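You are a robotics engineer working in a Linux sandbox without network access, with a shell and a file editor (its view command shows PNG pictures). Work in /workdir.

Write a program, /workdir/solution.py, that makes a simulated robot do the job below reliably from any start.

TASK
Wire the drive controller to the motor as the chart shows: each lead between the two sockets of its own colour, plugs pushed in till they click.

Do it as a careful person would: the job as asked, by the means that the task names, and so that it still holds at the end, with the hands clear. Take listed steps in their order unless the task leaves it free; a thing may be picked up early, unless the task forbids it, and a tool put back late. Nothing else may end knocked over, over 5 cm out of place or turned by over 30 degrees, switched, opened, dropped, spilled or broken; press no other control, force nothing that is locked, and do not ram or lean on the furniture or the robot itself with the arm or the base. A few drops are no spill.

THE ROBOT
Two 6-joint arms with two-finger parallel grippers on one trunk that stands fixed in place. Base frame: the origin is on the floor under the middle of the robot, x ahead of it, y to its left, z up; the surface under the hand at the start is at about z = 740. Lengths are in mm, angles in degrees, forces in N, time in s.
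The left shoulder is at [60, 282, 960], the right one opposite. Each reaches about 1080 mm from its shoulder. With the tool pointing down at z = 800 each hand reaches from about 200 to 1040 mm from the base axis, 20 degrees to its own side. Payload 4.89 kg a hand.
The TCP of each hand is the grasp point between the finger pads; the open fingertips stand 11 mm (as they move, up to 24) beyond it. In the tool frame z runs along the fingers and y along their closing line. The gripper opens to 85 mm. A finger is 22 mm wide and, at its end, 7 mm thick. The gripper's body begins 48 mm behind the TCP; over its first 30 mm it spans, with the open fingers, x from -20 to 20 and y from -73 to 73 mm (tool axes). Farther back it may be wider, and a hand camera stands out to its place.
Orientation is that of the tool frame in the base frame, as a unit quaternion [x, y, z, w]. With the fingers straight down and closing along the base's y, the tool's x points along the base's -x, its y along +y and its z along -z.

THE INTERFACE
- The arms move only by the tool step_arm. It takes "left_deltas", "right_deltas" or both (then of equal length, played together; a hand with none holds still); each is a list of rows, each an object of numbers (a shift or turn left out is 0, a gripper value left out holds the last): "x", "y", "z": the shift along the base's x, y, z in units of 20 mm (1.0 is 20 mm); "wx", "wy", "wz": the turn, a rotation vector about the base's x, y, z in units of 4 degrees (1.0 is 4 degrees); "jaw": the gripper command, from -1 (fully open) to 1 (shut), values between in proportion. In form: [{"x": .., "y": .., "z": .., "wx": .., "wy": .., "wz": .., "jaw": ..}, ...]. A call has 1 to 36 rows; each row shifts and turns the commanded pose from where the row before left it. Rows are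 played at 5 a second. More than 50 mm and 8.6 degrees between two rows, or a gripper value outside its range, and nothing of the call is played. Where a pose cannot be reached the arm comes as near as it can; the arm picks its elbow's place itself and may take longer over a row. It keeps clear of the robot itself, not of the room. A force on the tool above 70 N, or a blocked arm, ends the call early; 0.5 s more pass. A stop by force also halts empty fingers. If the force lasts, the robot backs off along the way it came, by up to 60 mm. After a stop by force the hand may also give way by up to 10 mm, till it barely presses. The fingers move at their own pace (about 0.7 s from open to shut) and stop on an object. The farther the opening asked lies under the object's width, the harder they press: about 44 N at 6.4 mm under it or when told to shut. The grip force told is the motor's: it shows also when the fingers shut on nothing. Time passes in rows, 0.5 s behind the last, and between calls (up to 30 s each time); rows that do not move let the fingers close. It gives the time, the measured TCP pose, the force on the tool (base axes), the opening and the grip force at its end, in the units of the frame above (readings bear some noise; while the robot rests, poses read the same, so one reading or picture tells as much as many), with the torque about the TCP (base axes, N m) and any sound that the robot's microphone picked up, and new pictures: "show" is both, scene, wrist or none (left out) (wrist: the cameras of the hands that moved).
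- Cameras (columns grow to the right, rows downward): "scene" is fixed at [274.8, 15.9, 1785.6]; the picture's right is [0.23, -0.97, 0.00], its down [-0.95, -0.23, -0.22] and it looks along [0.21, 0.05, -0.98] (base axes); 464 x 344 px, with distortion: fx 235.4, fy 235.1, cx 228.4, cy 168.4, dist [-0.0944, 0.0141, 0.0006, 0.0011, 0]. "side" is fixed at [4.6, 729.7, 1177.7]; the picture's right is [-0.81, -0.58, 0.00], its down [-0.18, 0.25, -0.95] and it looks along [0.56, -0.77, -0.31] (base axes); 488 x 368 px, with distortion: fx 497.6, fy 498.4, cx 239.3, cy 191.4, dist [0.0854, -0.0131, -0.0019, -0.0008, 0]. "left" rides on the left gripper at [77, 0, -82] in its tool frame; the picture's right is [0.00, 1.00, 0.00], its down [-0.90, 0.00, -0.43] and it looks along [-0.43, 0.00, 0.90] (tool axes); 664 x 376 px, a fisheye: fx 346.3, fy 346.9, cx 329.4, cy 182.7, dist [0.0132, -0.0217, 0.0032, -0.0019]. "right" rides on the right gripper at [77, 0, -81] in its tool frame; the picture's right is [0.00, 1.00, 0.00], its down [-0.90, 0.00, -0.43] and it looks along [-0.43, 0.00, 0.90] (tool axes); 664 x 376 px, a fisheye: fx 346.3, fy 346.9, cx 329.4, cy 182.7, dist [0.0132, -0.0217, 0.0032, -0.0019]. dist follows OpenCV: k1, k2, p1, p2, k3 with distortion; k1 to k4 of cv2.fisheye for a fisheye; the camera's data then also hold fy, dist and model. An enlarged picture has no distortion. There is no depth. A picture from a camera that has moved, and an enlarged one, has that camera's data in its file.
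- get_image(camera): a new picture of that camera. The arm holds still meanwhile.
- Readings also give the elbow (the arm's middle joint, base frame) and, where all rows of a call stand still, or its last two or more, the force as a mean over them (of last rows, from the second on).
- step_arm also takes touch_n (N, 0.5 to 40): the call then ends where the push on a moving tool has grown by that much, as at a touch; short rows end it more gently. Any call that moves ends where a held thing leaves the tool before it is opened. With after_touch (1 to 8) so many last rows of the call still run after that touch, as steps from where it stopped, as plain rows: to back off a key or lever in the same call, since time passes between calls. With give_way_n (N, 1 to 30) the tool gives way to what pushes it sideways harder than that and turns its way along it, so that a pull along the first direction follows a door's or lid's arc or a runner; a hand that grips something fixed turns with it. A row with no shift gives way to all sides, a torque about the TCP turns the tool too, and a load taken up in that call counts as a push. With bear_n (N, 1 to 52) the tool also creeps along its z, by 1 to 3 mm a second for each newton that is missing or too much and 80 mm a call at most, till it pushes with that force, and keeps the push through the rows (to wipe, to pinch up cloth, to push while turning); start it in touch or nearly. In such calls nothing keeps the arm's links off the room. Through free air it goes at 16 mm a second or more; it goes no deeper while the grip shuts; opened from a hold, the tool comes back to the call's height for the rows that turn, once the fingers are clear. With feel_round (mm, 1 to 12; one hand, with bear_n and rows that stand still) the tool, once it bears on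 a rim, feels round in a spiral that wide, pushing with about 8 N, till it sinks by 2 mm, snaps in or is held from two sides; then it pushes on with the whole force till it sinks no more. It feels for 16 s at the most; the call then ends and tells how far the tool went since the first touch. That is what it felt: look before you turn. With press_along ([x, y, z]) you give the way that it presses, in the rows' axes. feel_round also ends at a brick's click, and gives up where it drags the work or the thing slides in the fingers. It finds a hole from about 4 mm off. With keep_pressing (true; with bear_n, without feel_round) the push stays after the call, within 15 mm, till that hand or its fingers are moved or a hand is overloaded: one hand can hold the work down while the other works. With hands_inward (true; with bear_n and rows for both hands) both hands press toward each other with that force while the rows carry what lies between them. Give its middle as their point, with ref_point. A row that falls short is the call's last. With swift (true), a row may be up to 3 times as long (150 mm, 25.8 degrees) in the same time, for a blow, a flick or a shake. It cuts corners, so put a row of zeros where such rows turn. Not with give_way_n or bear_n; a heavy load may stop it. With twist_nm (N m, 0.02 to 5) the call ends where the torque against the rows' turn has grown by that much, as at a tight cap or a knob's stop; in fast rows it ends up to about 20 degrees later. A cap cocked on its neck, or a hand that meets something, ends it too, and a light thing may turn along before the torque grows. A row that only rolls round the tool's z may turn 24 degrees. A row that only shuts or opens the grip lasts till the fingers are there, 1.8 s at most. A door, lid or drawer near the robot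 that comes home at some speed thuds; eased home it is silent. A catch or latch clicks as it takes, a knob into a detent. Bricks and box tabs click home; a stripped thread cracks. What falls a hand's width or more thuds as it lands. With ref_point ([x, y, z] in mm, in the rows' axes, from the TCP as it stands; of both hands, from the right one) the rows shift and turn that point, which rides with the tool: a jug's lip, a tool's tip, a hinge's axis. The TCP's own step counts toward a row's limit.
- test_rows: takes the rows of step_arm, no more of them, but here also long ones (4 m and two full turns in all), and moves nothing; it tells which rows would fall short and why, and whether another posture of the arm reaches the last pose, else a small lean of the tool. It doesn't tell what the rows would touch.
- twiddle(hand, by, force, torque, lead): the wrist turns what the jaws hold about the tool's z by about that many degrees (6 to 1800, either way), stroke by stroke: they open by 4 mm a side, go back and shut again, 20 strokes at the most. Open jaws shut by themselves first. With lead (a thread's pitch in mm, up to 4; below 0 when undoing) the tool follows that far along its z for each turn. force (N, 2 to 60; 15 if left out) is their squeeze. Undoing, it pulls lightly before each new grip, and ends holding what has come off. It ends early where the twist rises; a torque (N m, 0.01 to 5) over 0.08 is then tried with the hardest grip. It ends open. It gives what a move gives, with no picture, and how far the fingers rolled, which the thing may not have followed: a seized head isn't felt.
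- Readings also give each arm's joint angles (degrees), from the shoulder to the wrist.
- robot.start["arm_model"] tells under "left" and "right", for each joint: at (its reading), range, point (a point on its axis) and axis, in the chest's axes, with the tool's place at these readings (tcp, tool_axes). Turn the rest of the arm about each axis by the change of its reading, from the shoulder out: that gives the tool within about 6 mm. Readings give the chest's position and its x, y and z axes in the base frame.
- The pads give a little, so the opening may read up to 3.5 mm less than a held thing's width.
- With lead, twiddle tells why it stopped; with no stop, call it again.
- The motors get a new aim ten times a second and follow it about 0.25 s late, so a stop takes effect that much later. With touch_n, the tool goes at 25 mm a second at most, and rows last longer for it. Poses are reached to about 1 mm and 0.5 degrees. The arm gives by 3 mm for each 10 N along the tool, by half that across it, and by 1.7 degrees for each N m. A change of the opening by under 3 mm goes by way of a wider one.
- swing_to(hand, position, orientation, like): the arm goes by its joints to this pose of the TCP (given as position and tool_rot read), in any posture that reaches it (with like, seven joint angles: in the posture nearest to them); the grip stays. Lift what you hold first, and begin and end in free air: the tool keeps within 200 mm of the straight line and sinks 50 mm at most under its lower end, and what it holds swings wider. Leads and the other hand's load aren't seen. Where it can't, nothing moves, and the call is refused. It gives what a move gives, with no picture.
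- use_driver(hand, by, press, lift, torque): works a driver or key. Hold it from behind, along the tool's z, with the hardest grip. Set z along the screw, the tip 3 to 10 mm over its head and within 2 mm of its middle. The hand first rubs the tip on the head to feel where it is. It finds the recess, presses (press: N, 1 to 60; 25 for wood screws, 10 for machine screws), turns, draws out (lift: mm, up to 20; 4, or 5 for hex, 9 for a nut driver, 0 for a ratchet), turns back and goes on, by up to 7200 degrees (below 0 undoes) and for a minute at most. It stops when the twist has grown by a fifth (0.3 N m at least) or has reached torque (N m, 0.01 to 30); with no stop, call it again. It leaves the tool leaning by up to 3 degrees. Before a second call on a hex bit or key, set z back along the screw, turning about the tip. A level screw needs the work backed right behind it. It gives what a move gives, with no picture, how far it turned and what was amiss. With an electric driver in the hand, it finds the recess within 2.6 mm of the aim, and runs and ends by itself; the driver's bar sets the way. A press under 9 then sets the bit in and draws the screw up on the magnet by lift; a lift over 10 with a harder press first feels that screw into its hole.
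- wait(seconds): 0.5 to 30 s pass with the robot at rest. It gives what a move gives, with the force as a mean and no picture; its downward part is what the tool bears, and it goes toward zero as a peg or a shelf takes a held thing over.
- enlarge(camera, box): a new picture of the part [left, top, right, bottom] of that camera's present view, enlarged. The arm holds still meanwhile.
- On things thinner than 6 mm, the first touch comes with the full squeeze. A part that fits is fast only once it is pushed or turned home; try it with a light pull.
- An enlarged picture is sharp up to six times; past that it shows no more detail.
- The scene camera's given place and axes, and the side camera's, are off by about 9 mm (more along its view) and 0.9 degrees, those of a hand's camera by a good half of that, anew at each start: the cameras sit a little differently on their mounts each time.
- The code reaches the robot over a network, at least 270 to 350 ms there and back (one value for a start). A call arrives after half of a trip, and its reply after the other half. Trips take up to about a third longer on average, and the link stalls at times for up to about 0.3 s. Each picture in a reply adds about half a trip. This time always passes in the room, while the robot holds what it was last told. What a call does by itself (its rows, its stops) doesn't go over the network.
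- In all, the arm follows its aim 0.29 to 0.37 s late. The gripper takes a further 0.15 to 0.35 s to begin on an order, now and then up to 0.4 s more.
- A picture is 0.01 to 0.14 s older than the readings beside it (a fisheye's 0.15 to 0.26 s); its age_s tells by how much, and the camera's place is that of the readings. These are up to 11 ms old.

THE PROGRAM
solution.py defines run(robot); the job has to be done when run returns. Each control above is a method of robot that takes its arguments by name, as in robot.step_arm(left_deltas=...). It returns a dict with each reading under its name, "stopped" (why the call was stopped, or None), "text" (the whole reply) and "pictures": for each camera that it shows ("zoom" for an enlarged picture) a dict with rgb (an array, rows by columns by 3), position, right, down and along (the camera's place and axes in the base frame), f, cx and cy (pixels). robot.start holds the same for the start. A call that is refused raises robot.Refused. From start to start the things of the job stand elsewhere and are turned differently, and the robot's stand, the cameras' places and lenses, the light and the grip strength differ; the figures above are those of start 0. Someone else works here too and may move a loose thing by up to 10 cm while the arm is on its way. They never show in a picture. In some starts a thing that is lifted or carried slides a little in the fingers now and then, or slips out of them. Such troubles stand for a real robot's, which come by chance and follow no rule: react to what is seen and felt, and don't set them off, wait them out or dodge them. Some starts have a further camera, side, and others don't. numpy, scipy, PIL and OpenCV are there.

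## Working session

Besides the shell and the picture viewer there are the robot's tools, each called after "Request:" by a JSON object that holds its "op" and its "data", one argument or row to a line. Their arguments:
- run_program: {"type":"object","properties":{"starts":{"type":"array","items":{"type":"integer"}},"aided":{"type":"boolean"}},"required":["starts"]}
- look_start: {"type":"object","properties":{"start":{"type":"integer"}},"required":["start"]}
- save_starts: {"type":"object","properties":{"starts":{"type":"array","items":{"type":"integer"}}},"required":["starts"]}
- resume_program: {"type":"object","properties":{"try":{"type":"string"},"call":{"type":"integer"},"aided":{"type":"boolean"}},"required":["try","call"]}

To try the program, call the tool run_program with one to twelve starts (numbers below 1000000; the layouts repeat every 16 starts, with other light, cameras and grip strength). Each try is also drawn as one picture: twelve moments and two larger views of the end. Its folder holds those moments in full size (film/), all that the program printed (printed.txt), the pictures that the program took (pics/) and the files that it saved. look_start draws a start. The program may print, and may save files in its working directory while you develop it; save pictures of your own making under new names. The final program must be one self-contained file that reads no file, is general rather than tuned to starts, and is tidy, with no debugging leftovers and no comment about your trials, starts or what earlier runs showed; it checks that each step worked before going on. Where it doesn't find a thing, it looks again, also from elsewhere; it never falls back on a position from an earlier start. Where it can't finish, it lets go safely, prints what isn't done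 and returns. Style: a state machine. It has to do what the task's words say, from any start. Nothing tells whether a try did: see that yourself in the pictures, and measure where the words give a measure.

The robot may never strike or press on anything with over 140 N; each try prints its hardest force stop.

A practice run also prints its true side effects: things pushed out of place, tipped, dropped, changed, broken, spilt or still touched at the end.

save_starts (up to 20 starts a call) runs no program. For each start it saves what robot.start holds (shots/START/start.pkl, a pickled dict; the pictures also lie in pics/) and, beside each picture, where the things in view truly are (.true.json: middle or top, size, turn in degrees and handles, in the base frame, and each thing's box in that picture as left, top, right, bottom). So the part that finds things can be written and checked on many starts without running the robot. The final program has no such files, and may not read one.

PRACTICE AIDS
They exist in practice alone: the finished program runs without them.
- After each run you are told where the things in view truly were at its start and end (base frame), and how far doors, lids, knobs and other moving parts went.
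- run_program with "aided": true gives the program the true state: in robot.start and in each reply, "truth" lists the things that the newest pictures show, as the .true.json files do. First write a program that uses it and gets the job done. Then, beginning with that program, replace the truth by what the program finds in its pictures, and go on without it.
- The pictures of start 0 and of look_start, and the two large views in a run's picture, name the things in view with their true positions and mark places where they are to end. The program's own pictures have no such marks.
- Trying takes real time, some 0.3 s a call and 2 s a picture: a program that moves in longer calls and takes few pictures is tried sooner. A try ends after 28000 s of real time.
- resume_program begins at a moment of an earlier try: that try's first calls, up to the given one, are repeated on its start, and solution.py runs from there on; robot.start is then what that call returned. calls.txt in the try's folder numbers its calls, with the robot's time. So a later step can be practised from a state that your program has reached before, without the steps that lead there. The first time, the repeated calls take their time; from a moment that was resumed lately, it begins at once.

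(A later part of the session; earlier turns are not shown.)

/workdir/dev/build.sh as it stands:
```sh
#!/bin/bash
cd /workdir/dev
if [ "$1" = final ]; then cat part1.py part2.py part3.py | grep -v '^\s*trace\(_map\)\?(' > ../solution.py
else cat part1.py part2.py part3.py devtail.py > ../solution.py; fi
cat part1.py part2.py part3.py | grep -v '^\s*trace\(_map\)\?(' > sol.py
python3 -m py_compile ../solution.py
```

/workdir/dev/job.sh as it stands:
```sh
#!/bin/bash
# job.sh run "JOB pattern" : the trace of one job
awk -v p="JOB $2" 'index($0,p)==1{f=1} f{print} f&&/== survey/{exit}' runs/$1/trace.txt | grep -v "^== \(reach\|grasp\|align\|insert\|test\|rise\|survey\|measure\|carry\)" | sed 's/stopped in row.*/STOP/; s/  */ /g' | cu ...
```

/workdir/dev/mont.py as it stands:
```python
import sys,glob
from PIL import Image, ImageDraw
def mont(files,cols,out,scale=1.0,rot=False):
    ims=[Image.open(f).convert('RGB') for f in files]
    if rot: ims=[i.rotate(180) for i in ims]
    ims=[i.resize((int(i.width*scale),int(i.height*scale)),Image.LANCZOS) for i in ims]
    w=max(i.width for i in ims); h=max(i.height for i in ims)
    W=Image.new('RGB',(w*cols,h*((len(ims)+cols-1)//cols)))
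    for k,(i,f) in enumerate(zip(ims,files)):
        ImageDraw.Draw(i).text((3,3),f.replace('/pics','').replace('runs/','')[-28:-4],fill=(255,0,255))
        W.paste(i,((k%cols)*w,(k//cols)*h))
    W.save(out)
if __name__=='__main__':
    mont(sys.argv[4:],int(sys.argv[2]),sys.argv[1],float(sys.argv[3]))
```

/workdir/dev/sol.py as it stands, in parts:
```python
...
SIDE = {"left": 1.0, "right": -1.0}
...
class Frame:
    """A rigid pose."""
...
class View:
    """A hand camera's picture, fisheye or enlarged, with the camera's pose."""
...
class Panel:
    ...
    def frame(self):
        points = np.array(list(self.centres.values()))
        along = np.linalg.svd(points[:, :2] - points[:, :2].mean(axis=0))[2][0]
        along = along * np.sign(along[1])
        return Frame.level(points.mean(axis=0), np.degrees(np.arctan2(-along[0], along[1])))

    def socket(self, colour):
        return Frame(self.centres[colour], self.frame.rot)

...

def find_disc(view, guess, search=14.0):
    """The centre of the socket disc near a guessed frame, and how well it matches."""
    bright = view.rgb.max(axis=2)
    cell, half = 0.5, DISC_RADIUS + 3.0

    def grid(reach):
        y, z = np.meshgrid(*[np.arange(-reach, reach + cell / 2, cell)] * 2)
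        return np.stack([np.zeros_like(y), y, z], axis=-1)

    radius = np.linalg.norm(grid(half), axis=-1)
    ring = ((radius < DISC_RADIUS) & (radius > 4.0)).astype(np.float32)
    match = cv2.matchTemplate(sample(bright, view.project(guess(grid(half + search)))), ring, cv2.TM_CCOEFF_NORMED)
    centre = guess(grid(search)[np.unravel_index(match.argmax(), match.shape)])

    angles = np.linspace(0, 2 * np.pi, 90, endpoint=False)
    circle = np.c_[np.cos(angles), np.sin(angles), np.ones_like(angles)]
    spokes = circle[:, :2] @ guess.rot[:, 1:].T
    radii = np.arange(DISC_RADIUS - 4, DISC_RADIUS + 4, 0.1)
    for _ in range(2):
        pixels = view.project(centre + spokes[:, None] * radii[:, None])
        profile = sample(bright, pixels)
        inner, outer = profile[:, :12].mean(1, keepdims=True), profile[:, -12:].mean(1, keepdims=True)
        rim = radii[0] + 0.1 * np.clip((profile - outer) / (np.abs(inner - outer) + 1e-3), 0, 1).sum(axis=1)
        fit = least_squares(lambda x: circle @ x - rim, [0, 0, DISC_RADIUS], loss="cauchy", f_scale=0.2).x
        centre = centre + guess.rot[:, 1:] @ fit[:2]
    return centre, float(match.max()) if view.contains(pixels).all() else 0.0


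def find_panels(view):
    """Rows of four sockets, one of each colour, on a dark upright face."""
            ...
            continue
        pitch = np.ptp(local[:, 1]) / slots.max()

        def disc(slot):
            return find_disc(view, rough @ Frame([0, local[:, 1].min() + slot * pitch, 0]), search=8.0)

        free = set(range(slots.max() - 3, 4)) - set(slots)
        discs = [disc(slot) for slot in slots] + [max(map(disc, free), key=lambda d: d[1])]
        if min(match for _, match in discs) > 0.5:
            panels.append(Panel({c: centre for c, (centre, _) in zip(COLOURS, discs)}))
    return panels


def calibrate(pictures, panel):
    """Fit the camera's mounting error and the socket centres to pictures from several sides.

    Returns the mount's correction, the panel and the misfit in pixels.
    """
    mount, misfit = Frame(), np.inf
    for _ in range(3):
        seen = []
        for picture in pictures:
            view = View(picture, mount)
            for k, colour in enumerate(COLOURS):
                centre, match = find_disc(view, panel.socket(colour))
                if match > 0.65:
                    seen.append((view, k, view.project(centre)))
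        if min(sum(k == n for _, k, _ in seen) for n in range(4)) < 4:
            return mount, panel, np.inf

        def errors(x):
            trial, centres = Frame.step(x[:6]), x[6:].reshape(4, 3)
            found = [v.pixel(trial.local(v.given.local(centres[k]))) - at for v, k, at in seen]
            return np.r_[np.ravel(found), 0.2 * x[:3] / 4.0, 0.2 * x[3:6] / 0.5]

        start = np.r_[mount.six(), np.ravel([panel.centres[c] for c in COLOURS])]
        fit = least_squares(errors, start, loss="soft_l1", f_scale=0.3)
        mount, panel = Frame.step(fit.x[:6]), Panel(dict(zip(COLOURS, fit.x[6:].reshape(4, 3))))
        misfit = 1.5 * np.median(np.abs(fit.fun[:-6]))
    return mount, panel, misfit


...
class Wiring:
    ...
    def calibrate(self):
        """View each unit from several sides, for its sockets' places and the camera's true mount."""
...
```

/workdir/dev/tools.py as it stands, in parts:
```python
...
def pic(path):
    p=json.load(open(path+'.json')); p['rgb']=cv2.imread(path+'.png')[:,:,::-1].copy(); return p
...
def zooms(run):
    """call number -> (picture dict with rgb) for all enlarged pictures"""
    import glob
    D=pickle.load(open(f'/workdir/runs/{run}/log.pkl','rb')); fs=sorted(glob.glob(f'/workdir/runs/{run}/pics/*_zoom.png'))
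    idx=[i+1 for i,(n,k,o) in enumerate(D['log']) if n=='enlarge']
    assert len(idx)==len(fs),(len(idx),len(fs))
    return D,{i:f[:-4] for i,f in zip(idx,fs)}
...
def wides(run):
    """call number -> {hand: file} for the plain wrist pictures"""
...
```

View /tmp/m.png

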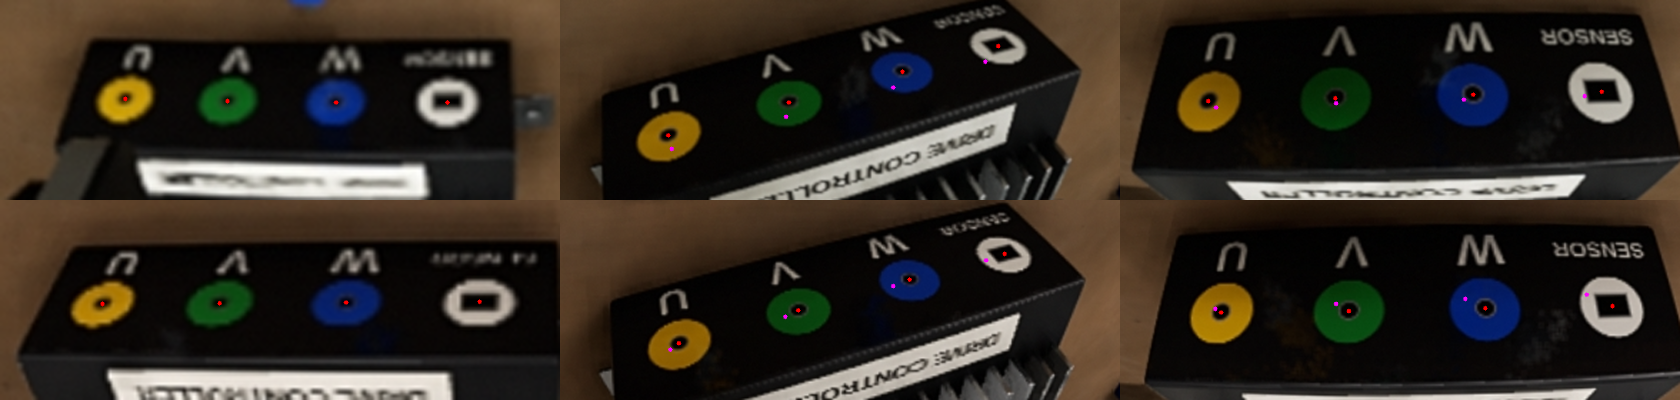

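```bash
cd /workdir/dev; python3 - <<'E'
def sub(s,a,b,n=1):
    assert s.count(a)==n,(a,s.count(a)); return s.replace(a,b)
p=open('part1.py').read()
p=sub(p,'def find_disc(view, guess, search=14.0):','def find_disc(view, guess, search):')
p=sub(p,'(radius > 4.0)','(radius > 5.0)')
p=sub(p,'min(match for _, match in discs) > 0.5','min(match for _, match in discs) > 0.4')
p=sub(p,'''    mount, misfit = Frame(), np.inf
    for _ in range(3):
''','''    mount, misfit = Frame(), np.inf
    for search, least in ((24.0, 0.4), (10.0, 0.55), (6.0, 0.6)):
''')
p=sub(p,'''find_disc(view, panel.socket(colour))
                if match > 0.65:''','''find_disc(view, panel.socket(colour), search)
                if match > least:''')
p=sub(p,'for n in range(4)) < 4:','for n in range(4)) < 3:')
open('part1.py','w').write(p)
E
./build.sh; cat > t6.py <<'E'
from tools import *
import sol as S, sys, glob, os
for run in sorted(os.path.basename(f) for f in glob.glob('../runs/01[012]_*')):
  D,W=wides(run); out=[]
  found=[(h,p) for h in S.HANDS for p in S.find_panels(S.View(pic(W[1][h])))]
  ys=[p.frame.pos[1] for _,p in found]
  if not found or np.ptp(ys)<200: print(run,'not in first lookout',len(found)); continue
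  for h in S.HANDS:
    own=[(s!=h,k) for k,(s,_) in enumerate(found) if S.SIDE[h]*(ys[k]-(min(ys)+max(ys))/2)>0]
    P=found[min(own)[1]][1]
    m,Q,e=S.calibrate([pic(W[i][h]) for i in range(2,9)],P)
    err=np.array([(Q.centres[c]-[15,5,30]+25)%50-25 for c in S.COLOURS]); err[:,1]=(np.array([Q.centres[c][1] for c in S.COLOURS])+2.5)%5-2.5
    out.append('%s off %.0f e %.2f err %s |m| %.0f'%(h[0],np.linalg.norm(P.frame.pos-Q.frame.pos),e,np.abs(err).max(0).round(1),np.linalg.norm(m.pos)))
  print(run[4:],len(found),*out,flush=True)
E
time python3 t6.py
```

```text
start16 2 l off 4 e 0.05 err [0.6 0.3 0.5] |m| 5 r off 3 e 0.13 err [0.8 1.2 0.8] |m| 1
start17 4 l off 5 e 0.15 err [1.  0.1 0.6] |m| 6 r off 7 e 0.25 err [0.7 1.  0.4] |m| 5
start22 3 l off 2 e 0.14 err [0.5 0.4 0.2] |m| 9 r off 3 e 0.09 err [0.9 0.4 0.6] |m| 6
start25 4 l off 5 e 0.23 err [0.4 1.1 1.3] |m| 6 r off 4 e 0.14 err [1.  0.5 0.7] |m| 6
start26 3 l off 5 e 0.27 err [0.4 0.3 0.6] |m| 5 r off 5 e 0.13 err [0.3 0.4 1. ] |m| 6
start29 3 l off 3 e 0.11 err [0.2 0.3 0.4] |m| 11 r off 7 e 0.15 err [1.2 0.4 0.7] |m| 7
start18 4 l off 2 e 0.15 err [0.6 1.  1.1] |m| 6 r off 7 e 0.11 err [1.7 0.6 1.8] |m| 7
start19 3 l off 3 e 0.10 err [0.5 0.6 0.7] |m| 9 r off 12 e 0.11 err [0.5 0.9 0.4] |m| 9
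start20 4 l off 9 e 0.19 err [1.4 1.  1.7] |m| 5 r off 9 e 0.15 err [1.  1.  0.4] |m| 9
start21 4 l off 11 e 0.17 err [1.  0.1 1. ] |m| 10 r off 7 e 0.16 err [0.4 1.4 0.6] |m| 6
start23 4 l off 11 e 0.18 err [0.7 0.4 0.6] |m| 6 r off 3 e 0.13 err [1.3 0.6 0.4] |m| 6
start24 3 l off 11 e 0.17 err [0.8 0.3 0.3] |m| 13 r off 1 e 0.18 err [1.1 0.7 0.4] |m| 10
start27 3 l off 2 e 0.11 err [0.7 0.7 0.7] |m| 3 r off 2 e 0.10 err [0.5 0.5 0.5] |m| 3
start28 3 l off 10 e 0.15 err [0.5 0.7 1.1] |m| 9 r off 14 e 0.15 err [1.4 0.7 0.9] |m| 8
start30 3 l off 7 e 0.16 err [1.1 0.7 0.9] |m| 5 r off 4 e 0.23 err [1.3 0.6 0.7] |m| 5
start31 4 l off 5 e 0.19 err [0.8 0.5 0.8] |m| 8 r off 4 e 0.10 err [0.9 0.5 0.7] |m| 2
start38 3 l off 5 e 0.13 err [0.7 0.7 0.4] |m| 6 r off 8 e 0.07 err [0.3 0.6 0.4] |m| 11
start45 3 l off 4 e 0.11 err [0.5 0.4 0.5] |m| 9 r off 4 e 0.13 err [1.5 0.8 0.6] |m| 5
start32 2 l off 7 e 0.12 err [0.5 0.8 0.4] |m| 5 r off 12 e 0.11 err [0.7 0.5 0.6] |m| 6
start33 4 l off 4 e 0.14 err [0.3 1.3 0.7] |m| 2 r off 6 e 0.11 err [0.9 0.6 1.2] |m| 6
start36 4 l off 6 e 0.19 err [0.4 0.9 0.2] |m| 7 r off 5 e 0.15 err [0.7 0.8 0.4] |m| 7
start39 4 l off 17 e 0.19 err [0.8 0.5 0.8] |m| 3 r off 12 e 0.15 err [0.7 0.8 0.4] |m| 8
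start40 4 l off 9 e 0.09 err [0.4 0.3 0.3] |m| 10 r off 9 e 0.16 err [1.4 0.5 0.8] |m| 5
start42 3 l off 8 e 0.16 err [0.2 1.1 0.2] |m| 6 r off 1 e 0.12 err [0.4 1.1 0.2] |m| 11
start43 3 l off 16 e 0.11 err [0.2 0.5 0.4] |m| 12 r off 13 e 0.08 err [0.7 0.3 0.2] |m| 9
start46 4 l off 6 e 0.21 err [0.7 0.6 0.9] |m| 16 r off 5 e 0.18 err [1.2 1.5 1.1] |m| 6
start51 3 l off 4 e 0.14 err [0.6 0.1 0.3] |m| 5 r off 0 e 0.10 err [0.7 1.1 0.7] |m| 5
start54 3 l off 8 e 0.11 err [1.  1.  0.7] |m| 9 r off 10 e 0.07 err [0.6 0.8 0.6] |m| 8
start57 4 l off 5 e 0.10 err [0.7 0.3 0.2] |m| 4 r off 4 e 0.09 err [0.5 0.6 0.4] |m| 9
start61 3 l off 7 e 0.20 err [0.5 0.4 0.5] |m| 2 r off 7 e 0.11 err [1.6 1.  0.7] |m| 5
real	4m52.545s
user	4m39.454s
sys	0m3.999s
```

```bash
cd /workdir; for j in "left green 1" "left green 2" "left green 3" "left yellow 1" "left yellow 2"; do dev/job.sh 012_start42 "$j" | cut -c1-140; done; grep -n "^seat" runs/012_start42/trace.txt | grep left | cut -c1-110 | head -24
```

```text
JOB left green 1 PLUG_IN
== aim 346.1 @149
aim [460.69 190.14 747.82 0.13 0.47 11.09] 0.99 TRUE [461.0, 190.0, 748.0] 11.0 90
plan PLUG_IN 4 25.04 True [-4 0]
reach [ 0.63 -1.17 13.42] [ 1. 0.7 -0.2] TRUE [461.0, 190.0, 748.0] 11.0 90
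== centre 359.6 @155
centre [ 8.06 0.81 1.15 0.01 -0.03 0.37] 0.99 [468.45 192.48 749.13 0.01 -0.03 11.46] TRUE [468.0, 193.0, 748.0] 12.0 90
down [-0.47 0.23 0.22] [-1. -2.8 2.2]
grip 16.1 22.7 bare 1.0 TRUE [469.0, 193.0, 748.0] 11.0 90
 call 159 step_arm STOP
carry [-0.5 -1.1 -0.1] 16.1 TRUE [469.0, 193.0, 766.0] 11.0 90
== let_go 368.4 @160
JOB left green 2 PLUG_IN
== aim 374.6 @163
aim [469.27 192.5 747.55 0.1 0.26 11.5 ] 0.96 TRUE [469.0, 193.0, 748.0] 12.0 90
== tow 379.5 @166
tow [419.57 181.85 747.98] 11.5 [-0.07 0.15 0.42] 4.5 [-0.02 -0.12 0.01]
== let_go 394.6 @170
JOB left green 3 PLUG_IN
== aim 401.4 @173
aim [401.93 188.98 748.9 -0.05 2.11 9.68] 0.99 TRUE [402.0, 189.0, 749.0] 10.0 86
== tow 406.3 @176
tow [293.67 140.6 748.9 ] 81.68 [ 1.03 0.1 -0.18] 4.3 [ 0.06 0.03 -0.15]
== let_go 422.3 @180
JOB left yellow 1 PLUG_IN
== aim 482.5 @207
aim [411.42 73.23 749.64 -0.05 0.6 34.37] 1.0 TRUE [411.0, 73.0, 748.0] 35.0 90
plan PLUG_IN 4 25.03 False [-4 0]
reach [-0.51 0.23 14.66] [-0.1 0.4 -1. ] TRUE [411.0, 73.0, 748.0] 35.0 90
== centre 495.4 @213
centre [-0.6 -0.1 0.29 0.07 0.01 0.12] 1.0 [410.97 72.8 749.94 0.06 0.03 34.49] TRUE [411.0, 73.0, 748.0] 35.0 90
down [-0.11 0.73 -0.04] [1.1 0. 0.6]
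grip 15.9 22.4 bare 1.0 TRUE [411.0, 73.0, 748.0] 35.0 90
carry [ 0.02 -0.71 -0.43] 15.9 TRUE [417.0, 103.0, 801.0] 0.0 90
held [-3.71 0. 18.05] [-0.42 -0.32 0.24 -0.01 0.43 0.26] 1.0 [416.85 103.06 802.58 -0.03 0.44 -0.15] TRUE [417.0, 103.0, 801.0] 0.0 90
error [0.1 0.53 0.08]
error [ 0.11 0.53 -0.02]
error [ 0.11 0.53 -0.02]
push depth 2.36 [-4.22 -1.22 1.94] TRUE [492.0, 105.0, 779.0] 0.0 91
push depth 6.84 [-18.17 -0.24 5.74] TRUE [496.0, 105.0, 780.0] 0.0 91
 call 225 step_arm snap 
push depth 8.53 [-24.52 -1.3 4.67] snap TRUE [498.0, 105.0, 780.0] 0.0 91
home 8.51 [-16.59 -1.79 0.63] TRUE [498.0, 105.0, 780.0] 0.0 91
pull 7.72 [-2.03 -0.65 -3.61] TRUE [496.0, 105.0, 779.0] 0.0 92
pull 6.96 [ 3.01 1.38 -4.26] TRUE [496.0, 105.0, 779.0] 0.0 92
pull 6.96 [ 3.73 -0.54 -4.32] TRUE [496.0, 105.0, 779.0] 0.0 92
pull 6.73 [ 4.75 0.84 -2. ] TRUE [495.0, 105.0, 779.0] 0.0 92
rest 6.76 [-2.33 -0.76 -0.03] TRUE [495.0, 105.0, 779.0] 0.0 92
== let_go 531.7 @231
JOB left yellow 2 PRESS_HOME
== regrip 542.5 @239
down [ 1.19 0.69 -0.07] [ 0. -0.6 0.7]
grip 16.0 22.4 bare 1.0 TRUE [495.0, 104.0, 779.0] 3.0 93
== straighten 554.3 @243
push depth 6.34 [-4.64 1.28 3.74] TRUE [495.0, 105.0, 779.0] 0.0 91
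push depth 7.16 [-17. 2.47 7.14] TRUE [496.0, 105.0, 780.0] 0.0 91
push depth 7.58 [-24.64 -0.77 4.2 ] TRUE [497.0, 105.0, 780.0] 0.0 91
push depth 10.09 [-29.6 -0.18 0. ] TRUE [497.0, 105.0, 778.0] 0.0 94
home 10.18 [-18.3 -1.14 -2.41] TRUE [497.0, 105.0, 778.0] 0.0 95
pull 9.96 [-2.67 -0.6 -6.79] TRUE [497.0, 105.0, 778.0] 0.0 95
pull 9.7 [ 1.6 1.13 -6.95] TRUE [496.0, 105.0, 778.0] 0.0 96
pull 9.34 [ 4.57 3.06 -1.01] TRUE [496.0, 105.0, 778.0] 0.0 96
rest 9.37 [-0.76 2.58 0. ] TRUE [496.0, 105.0, 778.0] 0.0 96
== let_go 571.5 @253
333:seat left yellow [-3.6  -0.81 -0.55 -0.44 -1.53  3.11] 0.98
334:seat left green [ 0.09  0.45 -0.17 -2.08 -0.45 -0.83] 0.91
335:seat left blue [-2.3   0.47 -0.69  0.51 -2.26  0.08] 0.95
336:seat left white [-0.34  0.61 -0.28 -0.26 -1.35 -0.47] 0.87
381:seat left yellow [-2.83  0.07 -1.4   1.28 -3.71  1.23] 0.75
382:seat left green [ 0.38  0.63 -0.33 -2.05 -0.9  -1.48] 0.77
383:seat left blue [-2.34  0.59 -0.73  0.14 -2.39 -0.17] 0.86
384:seat left white [-0.38  0.77 -0.26  0.02 -1.43 -0.58] 0.87
411:seat left yellow [-3.61 -0.33 -0.47  0.1  -2.72  2.11] 0.7
412:seat left green [ 0.69  0.45 -1.84 -2.59 -9.77 -0.72] 0.66
413:seat left blue [-2.19  0.45 -0.75  0.6  -2.42 -0.25] 0.79
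414:seat left white [-0.22  0.7  -0.26 -0.33 -1.32 -0.56] 0.87
560:seat left yellow [-3.44 -0.21 -1.14 -0.51 -3.05  1.89] 0.95
561:seat left green [ 0.16  0.63 -0.27 -1.76 -0.68 -1.46] 0.92
562:seat left blue [-2.37  0.52 -1.01  0.31 -3.21 -0.22] 0.88
563:seat left white [-0.37  0.77 -0.43 -0.38 -1.84 -0.79] 0.89
591:seat left yellow [-3.72 -0.25 -0.7  -0.01 -1.73  2.08] 0.95
592:seat left green [ 0.13  0.69 -0.28 -1.94 -0.69 -1.63] 0.92
593:seat left blue [-2.57  0.59 -0.75  0.22 -2.57 -0.02] 0.85
594:seat left white [-0.62  0.74 -0.18 -0.13 -1.14 -0.5 ] 0.91
620:seat left yellow [-3.4  -0.3  -1.28  0.17 -3.44  2.11] 0.99
621:seat left green [ 0.26  0.71 -0.28 -1.69 -0.65 -1.49] 0.93
622:seat left blue [-2.28  0.55 -0.99  0.36 -3.11 -0.07] 0.86
623:seat left white [-0.31  0.76 -0.54 -0.35 -2.15 -0.82] 0.84
```

View /workdir/runs/012_start42/film.png

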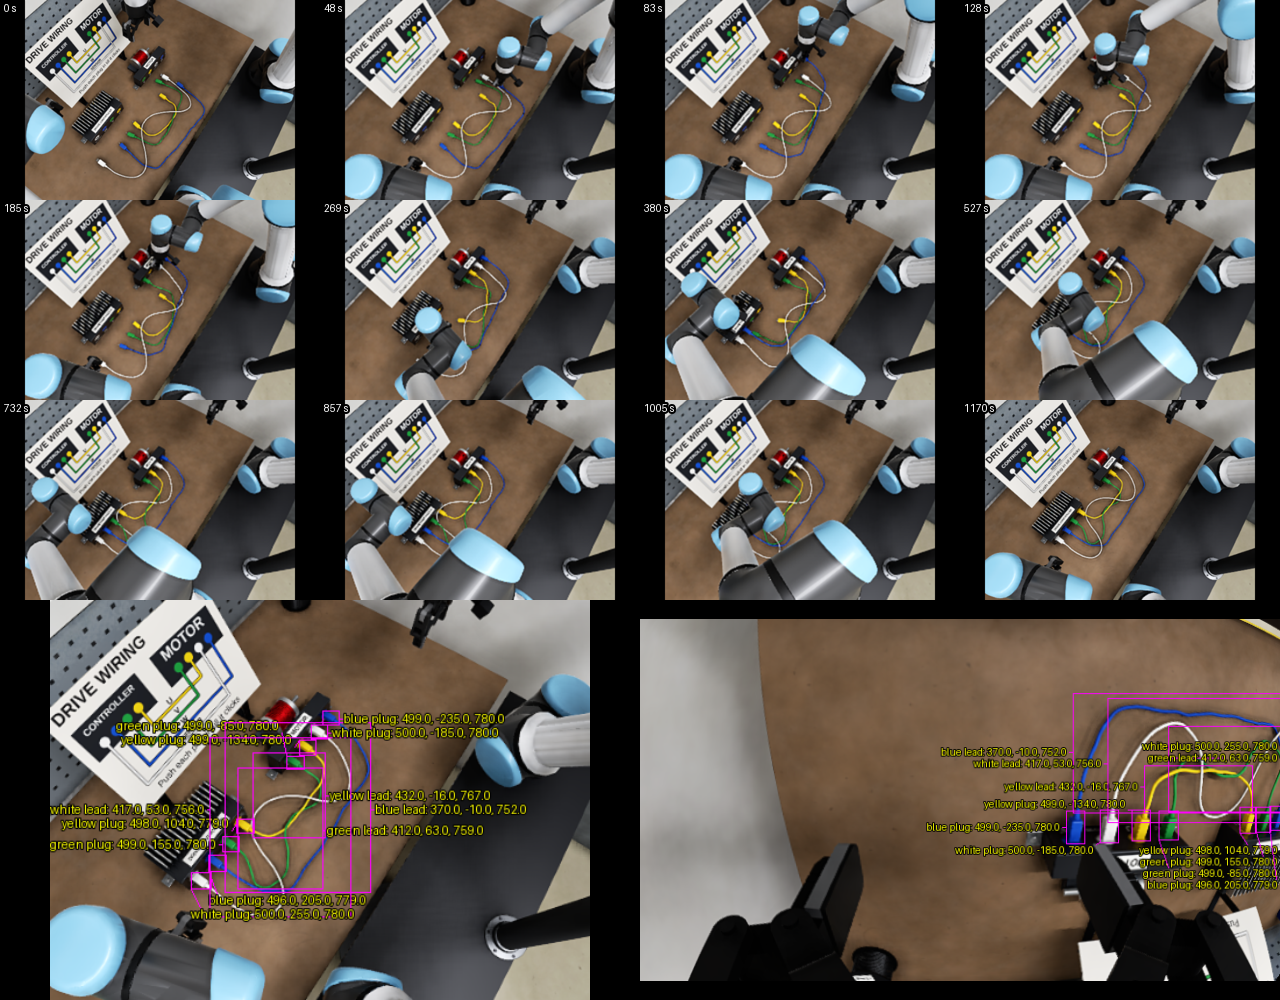

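```bash
cd /workdir; for j in "left blue 1" "left yellow 7"; do dev/job.sh 012_start42 "$j" | cut -c1-140 | grep -v "^error\|^==\|^reach\|^plan\|^down\|^centre"; done;  for j in "left yellow 1" "left yellow 2" "left yellow 3"; do dev/job.sh 012_start61 "$j" | cut -c1-140 | grep -v "^error\|^==\|^reach\|^plan\|^down\|^centre"; done; grep "^seat left yellow" runs/012_start61/trace.txt; dev/job.sh 012_start40 "right green 2" | cut -c1-140;  grep "^seat right green" runs/012_start40/trace.txt; dev/job.sh 012_start42 "left blue 5" | cut -c1-200
```

```text
JOB left blue 1 PLUG_IN
aim [408.41 216.99 748.99 -0.08 1.03 19.57] 1.0 TRUE [408.0, 217.0, 748.0] 20.0 90
grip 16.2 22.6 bare 1.0 TRUE [408.0, 217.0, 748.0] 20.0 90
carry [-0.06 -0.25 -0.23] 16.2 TRUE [416.0, 204.0, 800.0] 1.0 90
held [-3.98 0. 17.91] [-0.24 -0.37 0.87 -0.02 0.49 0.54] 1.0 [416.3 203.55 802.07 -0.01 0.31 0.42] TRUE [416.0, 204.0, 800.0] 1.0 90
push depth 2.72 [-4.2 -0.7 1.84] TRUE [492.0, 205.0, 779.0] 0.0 91
 call 120 step_arm snap 
push depth 9.52 [-9.34 -0.31 1.89] snap TRUE [499.0, 205.0, 780.0] 0.0 91
home 9.55 [-14.71 -2.52 3.17] TRUE [499.0, 205.0, 780.0] 0.0 91
pull 9.39 [ 1.87 1.37 -3.58] TRUE [499.0, 205.0, 779.0] 0.0 92
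pull 9.42 [ 3.89 -0.38 -3.96] TRUE [499.0, 205.0, 779.0] 0.0 92
rest 9.42 [-0.21 0.36 -0.04] TRUE [499.0, 205.0, 779.0] 0.0 92
JOB left yellow 7 PRESS_HOME
grip 16.0 22.9 bare 1.0 TRUE [495.0, 104.0, 778.0] 2.0 94
push depth 6.47 [-7.61 1.55 2.88] TRUE [495.0, 105.0, 780.0] 0.0 90
push depth 7.58 [-19.97 2.23 5.64] TRUE [496.0, 105.0, 780.0] 0.0 90
push depth 8.23 [-26.33 1.55 3.98] TRUE [497.0, 105.0, 780.0] 0.0 90
home 8.25 [-17.13 0.41 -0.37] TRUE [497.0, 105.0, 780.0] 0.0 91
pull 7.83 [-2.99 -0.43 -3.89] TRUE [496.0, 105.0, 780.0] 0.0 91
pull 7.64 [ 1.38 1.45 -3.73] TRUE [496.0, 105.0, 779.0] 0.0 92
pull 7.38 [ 3.96 0.17 -4.18] TRUE [496.0, 105.0, 779.0] 0.0 92
rest 7.38 [ 0.17 0.13 -0.27] TRUE [496.0, 105.0, 779.0] 0.0 92
JOB left yellow 1 PLUG_IN
aim [390.23 36.88 748.63 -0.16 1.49 22.18] 0.99 TRUE [390.0, 35.0, 749.0] 23.0 86
grip 15.8 22.0 bare 1.0 TRUE [390.0, 36.0, 749.0] 22.0 86
carry [ 0.24 -0.56 -0.02] 15.8 TRUE [415.0, 106.0, 802.0] 0.0 86
held [-4.15 0. 18.78] [ 2.23 1.18 -4.55 0.01 -15.68 -0.26] 0.83 [418.22 107.34 797.57 -0.12 -15.66 -0.55] TRUE [415.0, 106.0, 802.0] 0.0 86
push depth 2.78 [ 0.13 -0.31 0.03] TRUE [490.0, 105.0, 784.0] 0.0 71
push depth 4.54 [-17.73 -0.01 5.27] TRUE [492.0, 105.0, 785.0] 0.0 70
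push depth 12.49 [-18.69 -0.71 6.71] TRUE [493.0, 105.0, 785.0] 0.0 78
push depth 12.53 [-19.5 0.54 3.14] TRUE [494.0, 105.0, 785.0] 0.0 78
held [-6.37 1.18 23.34] [-7.32 0.1 4.29 -0.04 10.86 -0.16] 0.92 [418.39 105.9 806.64 -0.47 10.48 -0.58] TRUE [418.0, 105.0, 808.0] 0.0 79
push depth 3.4 [-3.18 2.21 1.29] TRUE [491.0, 105.0, 780.0] 0.0 89
push depth 9.11 [-9.31 0.76 2.23] TRUE [497.0, 105.0, 781.0] 0.0 88
 call 197 step_arm snap 
push depth 10.47 [-10.99 -1.94 -0.12] snap TRUE [498.0, 105.0, 781.0] 0.0 88
home 10.57 [-13.42 -1.73 0.35] TRUE [498.0, 105.0, 781.0] 0.0 88
pull 10.54 [-0.54 1.94 -2.32] TRUE [498.0, 105.0, 780.0] 0.0 89
pull 10.6 [ 4.28 1.62 -1.74] TRUE [498.0, 105.0, 780.0] 0.0 89
rest 10.48 [0.41 0.27 0.13] TRUE [498.0, 105.0, 780.0] 0.0 89
JOB left yellow 2 PRESS_HOME
grip 16.1 22.5 bare 0.98 TRUE [498.0, 105.0, 780.0] -1.0 90
push depth 6.71 [-9.83 2.22 4.58] TRUE [498.0, 105.0, 778.0] 0.0 96
push depth 7.84 [-21.93 -0.25 3.98] TRUE [498.0, 105.0, 778.0] 0.0 95
push depth 10.5 [-21.94 -2.26 0.8 ] TRUE [498.0, 105.0, 778.0] 0.0 95
home 10.47 [-16.19 -0.12 1.28] TRUE [498.0, 105.0, 778.0] 0.0 95
pull 10.27 [-0.25 -0.61 -0.62] TRUE [498.0, 105.0, 778.0] 0.0 95
pull 10.24 [ 1.82 -0.25 -2.75] TRUE [498.0, 105.0, 779.0] 0.0 94
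pull 10.14 [ 3.49 -2.63 -1.81] TRUE [498.0, 105.0, 779.0] 0.0 94
pull 10.11 [ 5.13 0.14 -1.9 ] TRUE [498.0, 105.0, 779.0] 0.0 94
rest 10.11 [ 0.76 -2.93 -1.23] TRUE [498.0, 105.0, 779.0] 0.0 94
JOB left yellow 3 PRESS_HOME
grip 16.4 21.6 bare 1.0 TRUE [498.0, 106.0, 779.0] -2.0 93
push depth 6.87 [-11.82 0.95 5.42] TRUE [498.0, 105.0, 778.0] 0.0 96
push depth 7.81 [-21.7 -1.3 4.98] TRUE [498.0, 105.0, 778.0] 0.0 96
push depth 10.54 [-22.06 -1.82 2.24] TRUE [498.0, 105.0, 778.0] 0.0 95
home 10.54 [-18.59 -0.87 -0.15] TRUE [498.0, 105.0, 778.0] 0.0 95
pull 10.37 [-0.23 -0.69 -0.14] TRUE [498.0, 105.0, 778.0] 0.0 96
pull 10.45 [ 2.16 0.15 -2.55] TRUE [498.0, 105.0, 778.0] 0.0 95
pull 10.28 [ 5.32 -1.94 -1.61] TRUE [498.0, 105.0, 778.0] 0.0 94
rest 10.31 [-0.79 2.93 0.11] TRUE [498.0, 105.0, 778.0] 0.0 94
seat left yellow [-3.02  0.39  2.45 -3.23  5.63  0.04] 0.65
seat left yellow [-3.05  0.74  1.6  -1.07  3.22 -0.87] 0.67
seat left yellow [-0.99  0.15 -0.51 -0.23 -1.27  0.63] 0.92
JOB right green 2 PRESS_HOME
== regrip 532.4 @225
down [-0.82 -0.94 0.2 ] [0.7 1.5 0.1]
grip 16.4 25.5 bare 1.0 TRUE [547.0, -186.0, 780.0] 3.0 90
== straighten 544.8 @229
push depth 8.41 [-8.75 -1.47 2.58] TRUE [547.0, -185.0, 779.0] 0.0 92
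push depth 9.9 [-12.49 -0.77 3.25] TRUE [549.0, -185.0, 779.0] 0.0 92
push depth 10.06 [-16.56 0.58 4.24] TRUE [549.0, -185.0, 779.0] 0.0 92
home 10.03 [-15. -1.34 1.38] TRUE [549.0, -185.0, 779.0] 0.0 92
pull 9.87 [-0.11 1.51 -0.43] TRUE [549.0, -185.0, 779.0] 0.0 92
pull 9.94 [ 3.89 2.06 -2.97] TRUE [549.0, -185.0, 779.0] 0.0 92
rest 9.91 [0.63 0.32 0. ] TRUE [549.0, -185.0, 779.0] 0.0 92
== let_go 560.5 @237
seat right green [-2.07 -0.65  0.8  -4.75  2.04  2.51] 0.91
seat right green [-0.26  0.   -0.18  4.54 -0.6   0.18] 0.81
JOB left blue 5 PLUG_IN
== aim 689.9 @314
aim [ 501.32 254.66 758.78 -6.2 -65.57 -166.87] 0.13 TRUE [496.0, 205.0, 779.0] 0.0 93
== tow 694.4 @317
 call 318 step_arm STOP
 call 319 step_arm STOP
tow [604.95 248.1 747.98] 174.0 [-8.75 0.3 87.62] 0.0 [-0.06 0.07 0.45]
== let_go 700.6 @320
```

```bash
cd /workdir; dev/job.sh 012_start42 "left yellow 9" | cut -c1-140 | grep -v "^error\|^==\|^reach\|^plan\|^down\|^centre"; grep -n "pop" runs/012_*/trace.txt | cut -c1-120; cd dev; python3 - <<'E'
from tools import *
import mont
D,W=wides('012_start42')
last=None
for i,(n,k,o) in enumerate(D['log'][:260]):
    for t in o.get('truth') or []:
        if t['name']=='blue plug' and t['centre'][1]>100:
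            s=(t['centre'],t['yaw'],t['tilt'])
            if s!=last and i>118: print(i+1,s,o.get('left_ft_force'))
            last=s
D,Z=zooms('012_start42')
print([i for i in Z if 200<i<260],[i for i in W if 150<i<245])
mont.mont([W[154]['left']+'.png',W[158]['left']+'.png',W[220]['left']+'.png' if 220 in W else W[219]['left']+'.png',W[243]['left']+'.png']+[Z[i]+'.png' for i in Z if 232<i<240 and D['log'][i-1][1]['camera']=='left'],2,'/tmp/m.png',1.0,rot=True)
E
```

```text
JOB left yellow 9 PRESS_HOME
grip 16.1 22.9 bare 1.0 TRUE [495.0, 104.0, 779.0] 2.0 93
push depth 6.5 [-8.11 1.15 2.38] TRUE [495.0, 105.0, 779.0] 0.0 91
push depth 8.19 [-18.4 3.85 7.12] TRUE [497.0, 105.0, 779.0] 0.0 91
push depth 10.04 [-24.17 1.08 4.9 ] TRUE [498.0, 105.0, 779.0] 0.0 93
home 9.98 [-17.2 0.49 0.21] TRUE [498.0, 105.0, 779.0] 0.0 93
pull 8.96 [-1.15 -0.65 -8.71] TRUE [497.0, 105.0, 779.0] 0.0 93
pull 7.74 [ 0.46 -1.12 -7.33] TRUE [496.0, 105.0, 779.0] 0.0 93
pull 7.47 [ 3.71 -1.27 -4.92] TRUE [496.0, 105.0, 779.0] 0.0 94
 call 515 step_arm pop 
held [-3.37 0. 18.24] [-1.86 -0.36 2.05 0.01 -1.53 -0. ] 1.0 [414.75 102.07 803.34 0.03 -1.54 -0.18] TRUE [415.0, 102.0, 801.0] 0.0 94
push depth 2.83 [-9.53 1.02 2.98] pop TRUE [493.0, 105.0, 779.0] 0.0 93
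 call 519 step_arm snap 
push depth 8.63 [-12.66 2.85 7.25] popsnap TRUE [498.0, 105.0, 779.0] 0.0 93
home 8.67 [-14.27 0.79 4.87] TRUE [498.0, 105.0, 779.0] 0.0 93
pull 8.6 [ 2.14 0.84 -3.05] pop TRUE [498.0, 105.0, 779.0] 0.0 93
pull 8.6 [ 2.34 1.38 -0.67] pop TRUE [498.0, 105.0, 779.0] 0.0 93
pull 8.46 [ 5.57 0.96 -1.4 ] pop TRUE [498.0, 105.0, 779.0] 0.0 94
rest 8.5 [ 1.47 -1.73 -0.56] TRUE [498.0, 105.0, 779.0] 0.0 93
runs/012_start42/trace.txt:704:   call 515 step_arm pop 
runs/012_start42/trace.txt:710:push depth 2.83 [-9.53  1.02  2.98] pop TRUE [493.0, 105.0, 779.0] 0.0 93
runs/012_start42/trace.txt:712:push depth 8.63 [-12.66   2.85   7.25] popsnap TRUE [498.0, 105.0, 779.0] 0.0 93
runs/012_start42/trace.txt:715:pull 8.6 [ 2.14  0.84 -3.05] pop TRUE [498.0, 105.0, 779.0] 0.0 93
runs/012_start42/trace.txt:716:pull 8.6 [ 2.34  1.38 -0.67] pop TRUE [498.0, 105.0, 779.0] 0.0 93
runs/012_start42/trace.txt:717:pull 8.46 [ 5.57  0.96 -1.4 ] pop TRUE [498.0, 105.0, 779.0] 0.0 94
120 ([499.0, 205.0, 780.0], -90.0, 91) [-8.7, -0.3, 1.8]
122 ([499.0, 205.0, 779.0], -90.0, 92) [1.7, 1.9, -3.8]
155 ([498.0, 208.0, 780.0], -99.0, 91) [0.5, -3.1, 0.4]
157 ([498.0, 208.0, 779.0], -99.0, 92) [-1.0, -2.8, 2.2]
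158 ([498.0, 208.0, 779.0], -97.0, 92) [-2.7, -1.3, 4.1]
159 ([497.0, 208.0, 781.0], -98.0, 87) [-0.5, -1.1, -0.1]
160 ([497.0, 208.0, 779.0], -99.0, 93) [0.0, -0.7, 1.1]
161 ([497.0, 209.0, 779.0], -100.0, 93) [-0.1, -3.0, -0.2]
162 ([496.0, 206.0, 780.0], -91.0, 91) [-0.1, 0.8, -0.2]
168 ([496.0, 206.0, 779.0], -91.0, 93) [-0.1, 0.1, -0.2]
170 ([496.0, 205.0, 779.0], -91.0, 93) [1.0, 0.3, 1.1]
180 ([496.0, 205.0, 779.0], -90.0, 93) [1.2, 0.0, 0.4]
[210, 214, 218, 235, 236, 238, 239, 259] [151, 155, 158, 159, 163, 165, 169, 170, 173, 175, 179, 180, 183, 185, 189, 192, 193, 195, 196, 197, 198, 207, 209, 213, 216, 217, 219, 220, 221, 222, 234, 237, 243]Traceback (most recent call last):
  File "<stdin>", line 13, in <module>
KeyError: 154
```

View /tmp/m.png

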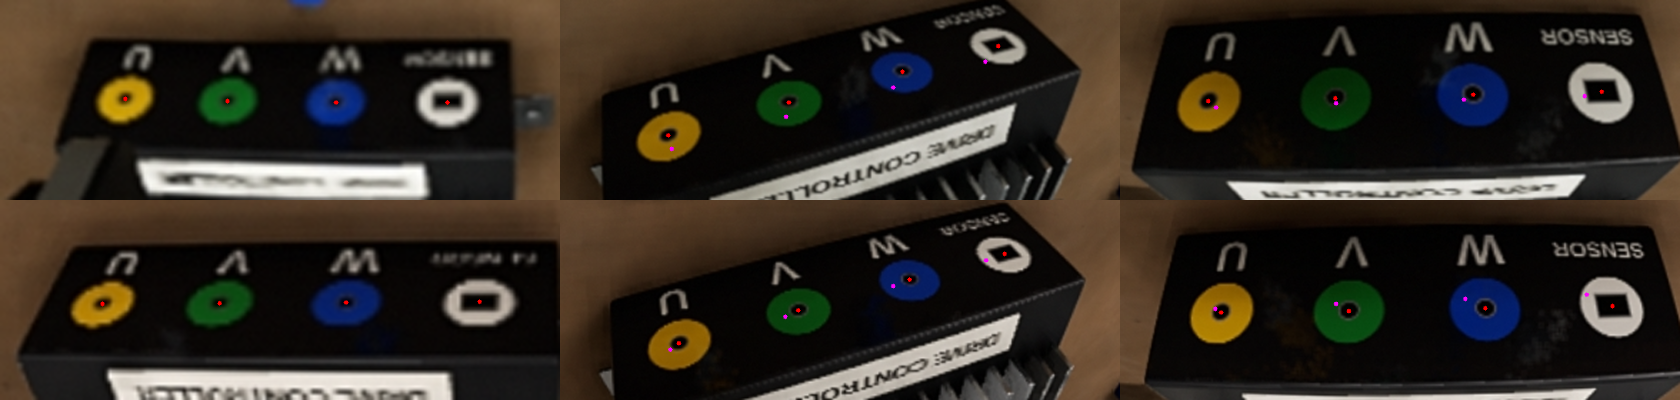

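```bash
cd /workdir/dev; python3 - <<'E'
from tools import *
import mont
D,W=wides('012_start42')
D,Z=zooms('012_start42')
mont.mont([W[155]['left']+'.png',W[207]['left']+'.png',W[222]['left']+'.png',W[243]['left']+'.png',W[234]['left']+'.png',W[237]['left']+'.png'],2,'/tmp/m.png',1.0,rot=True)
for i in range(221,232):
    n,k,o=D['log'][i-1]; print(i,o.get('left_position'),o.get('left_mean force'),o.get('left_torque'),o.get('heard'))
for i in range(118,124):
    n,k,o=D['log'][i-1]; print(i,o.get('left_position'),o.get('left_mean force'),o.get('left_torque'),o.get('heard'))
E
```

```text
221 [481.2, 103.9, 797.8] [-0.13, -0.9, -0.42] [-0.02, 0.02, 0.06] None
222 [482.1, 104.4, 798.7] [-0.17, -0.7, -0.13] [-0.03, 0.02, 0.03] None
223 [488.2, 105.1, 799.2] [-4.22, -1.22, 1.94] [-0.03, 0.04, 0.03] None
224 [492.9, 105.1, 799.6] [-18.17, -0.22, 5.74] [0.02, 0.16, 0.05] None
225 [494.7, 104.9, 799.4] [-24.52, -1.28, 4.67] [0.01, 0.26, 0.06] snap
226 [494.6, 104.9, 799.3] [-16.59, -1.77, 0.63] [-0.02, 0.27, 0.08] None
227 [493.6, 105.1, 798.9] [-2.03, -0.65, -3.61] [-0.02, 0.09, 0.04] None
228 [492.8, 105.1, 798.8] [3.01, 1.38, -4.26] [-0.04, 0.07, 0.1] None
229 [492.8, 105.2, 798.8] [3.73, -0.54, -4.32] [-0.01, 0.02, 0.01] None
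230 [492.5, 105.1, 798.7] [4.75, 0.84, -2.0] [0.03, -0.04, 0.09] None
231 [492.6, 105.2, 798.9] [-2.33, -0.76, -0.03] [0.0, 0.04, 0.01] None
118 [479.8, 205.4, 797.5] [-0.39, 0.09, -0.4] [0.01, 0.0, 0.03] None
119 [488.2, 205.2, 798.0] [-4.2, -0.7, 1.84] [-0.01, 0.02, -0.01] None
120 [495.1, 205.2, 798.2] [-9.34, -0.3, 1.89] [-0.04, 0.11, -0.01] snap
121 [495.2, 205.3, 798.3] [-14.71, -2.51, 3.17] [-0.07, 0.3, -0.02] None
122 [494.8, 205.1, 798.0] [1.87, 1.37, -3.58] [0.03, 0.12, 0.05] None
123 [494.8, 205.2, 797.9] [3.89, -0.38, -3.96] [-0.03, 0.06, -0.02] None
```

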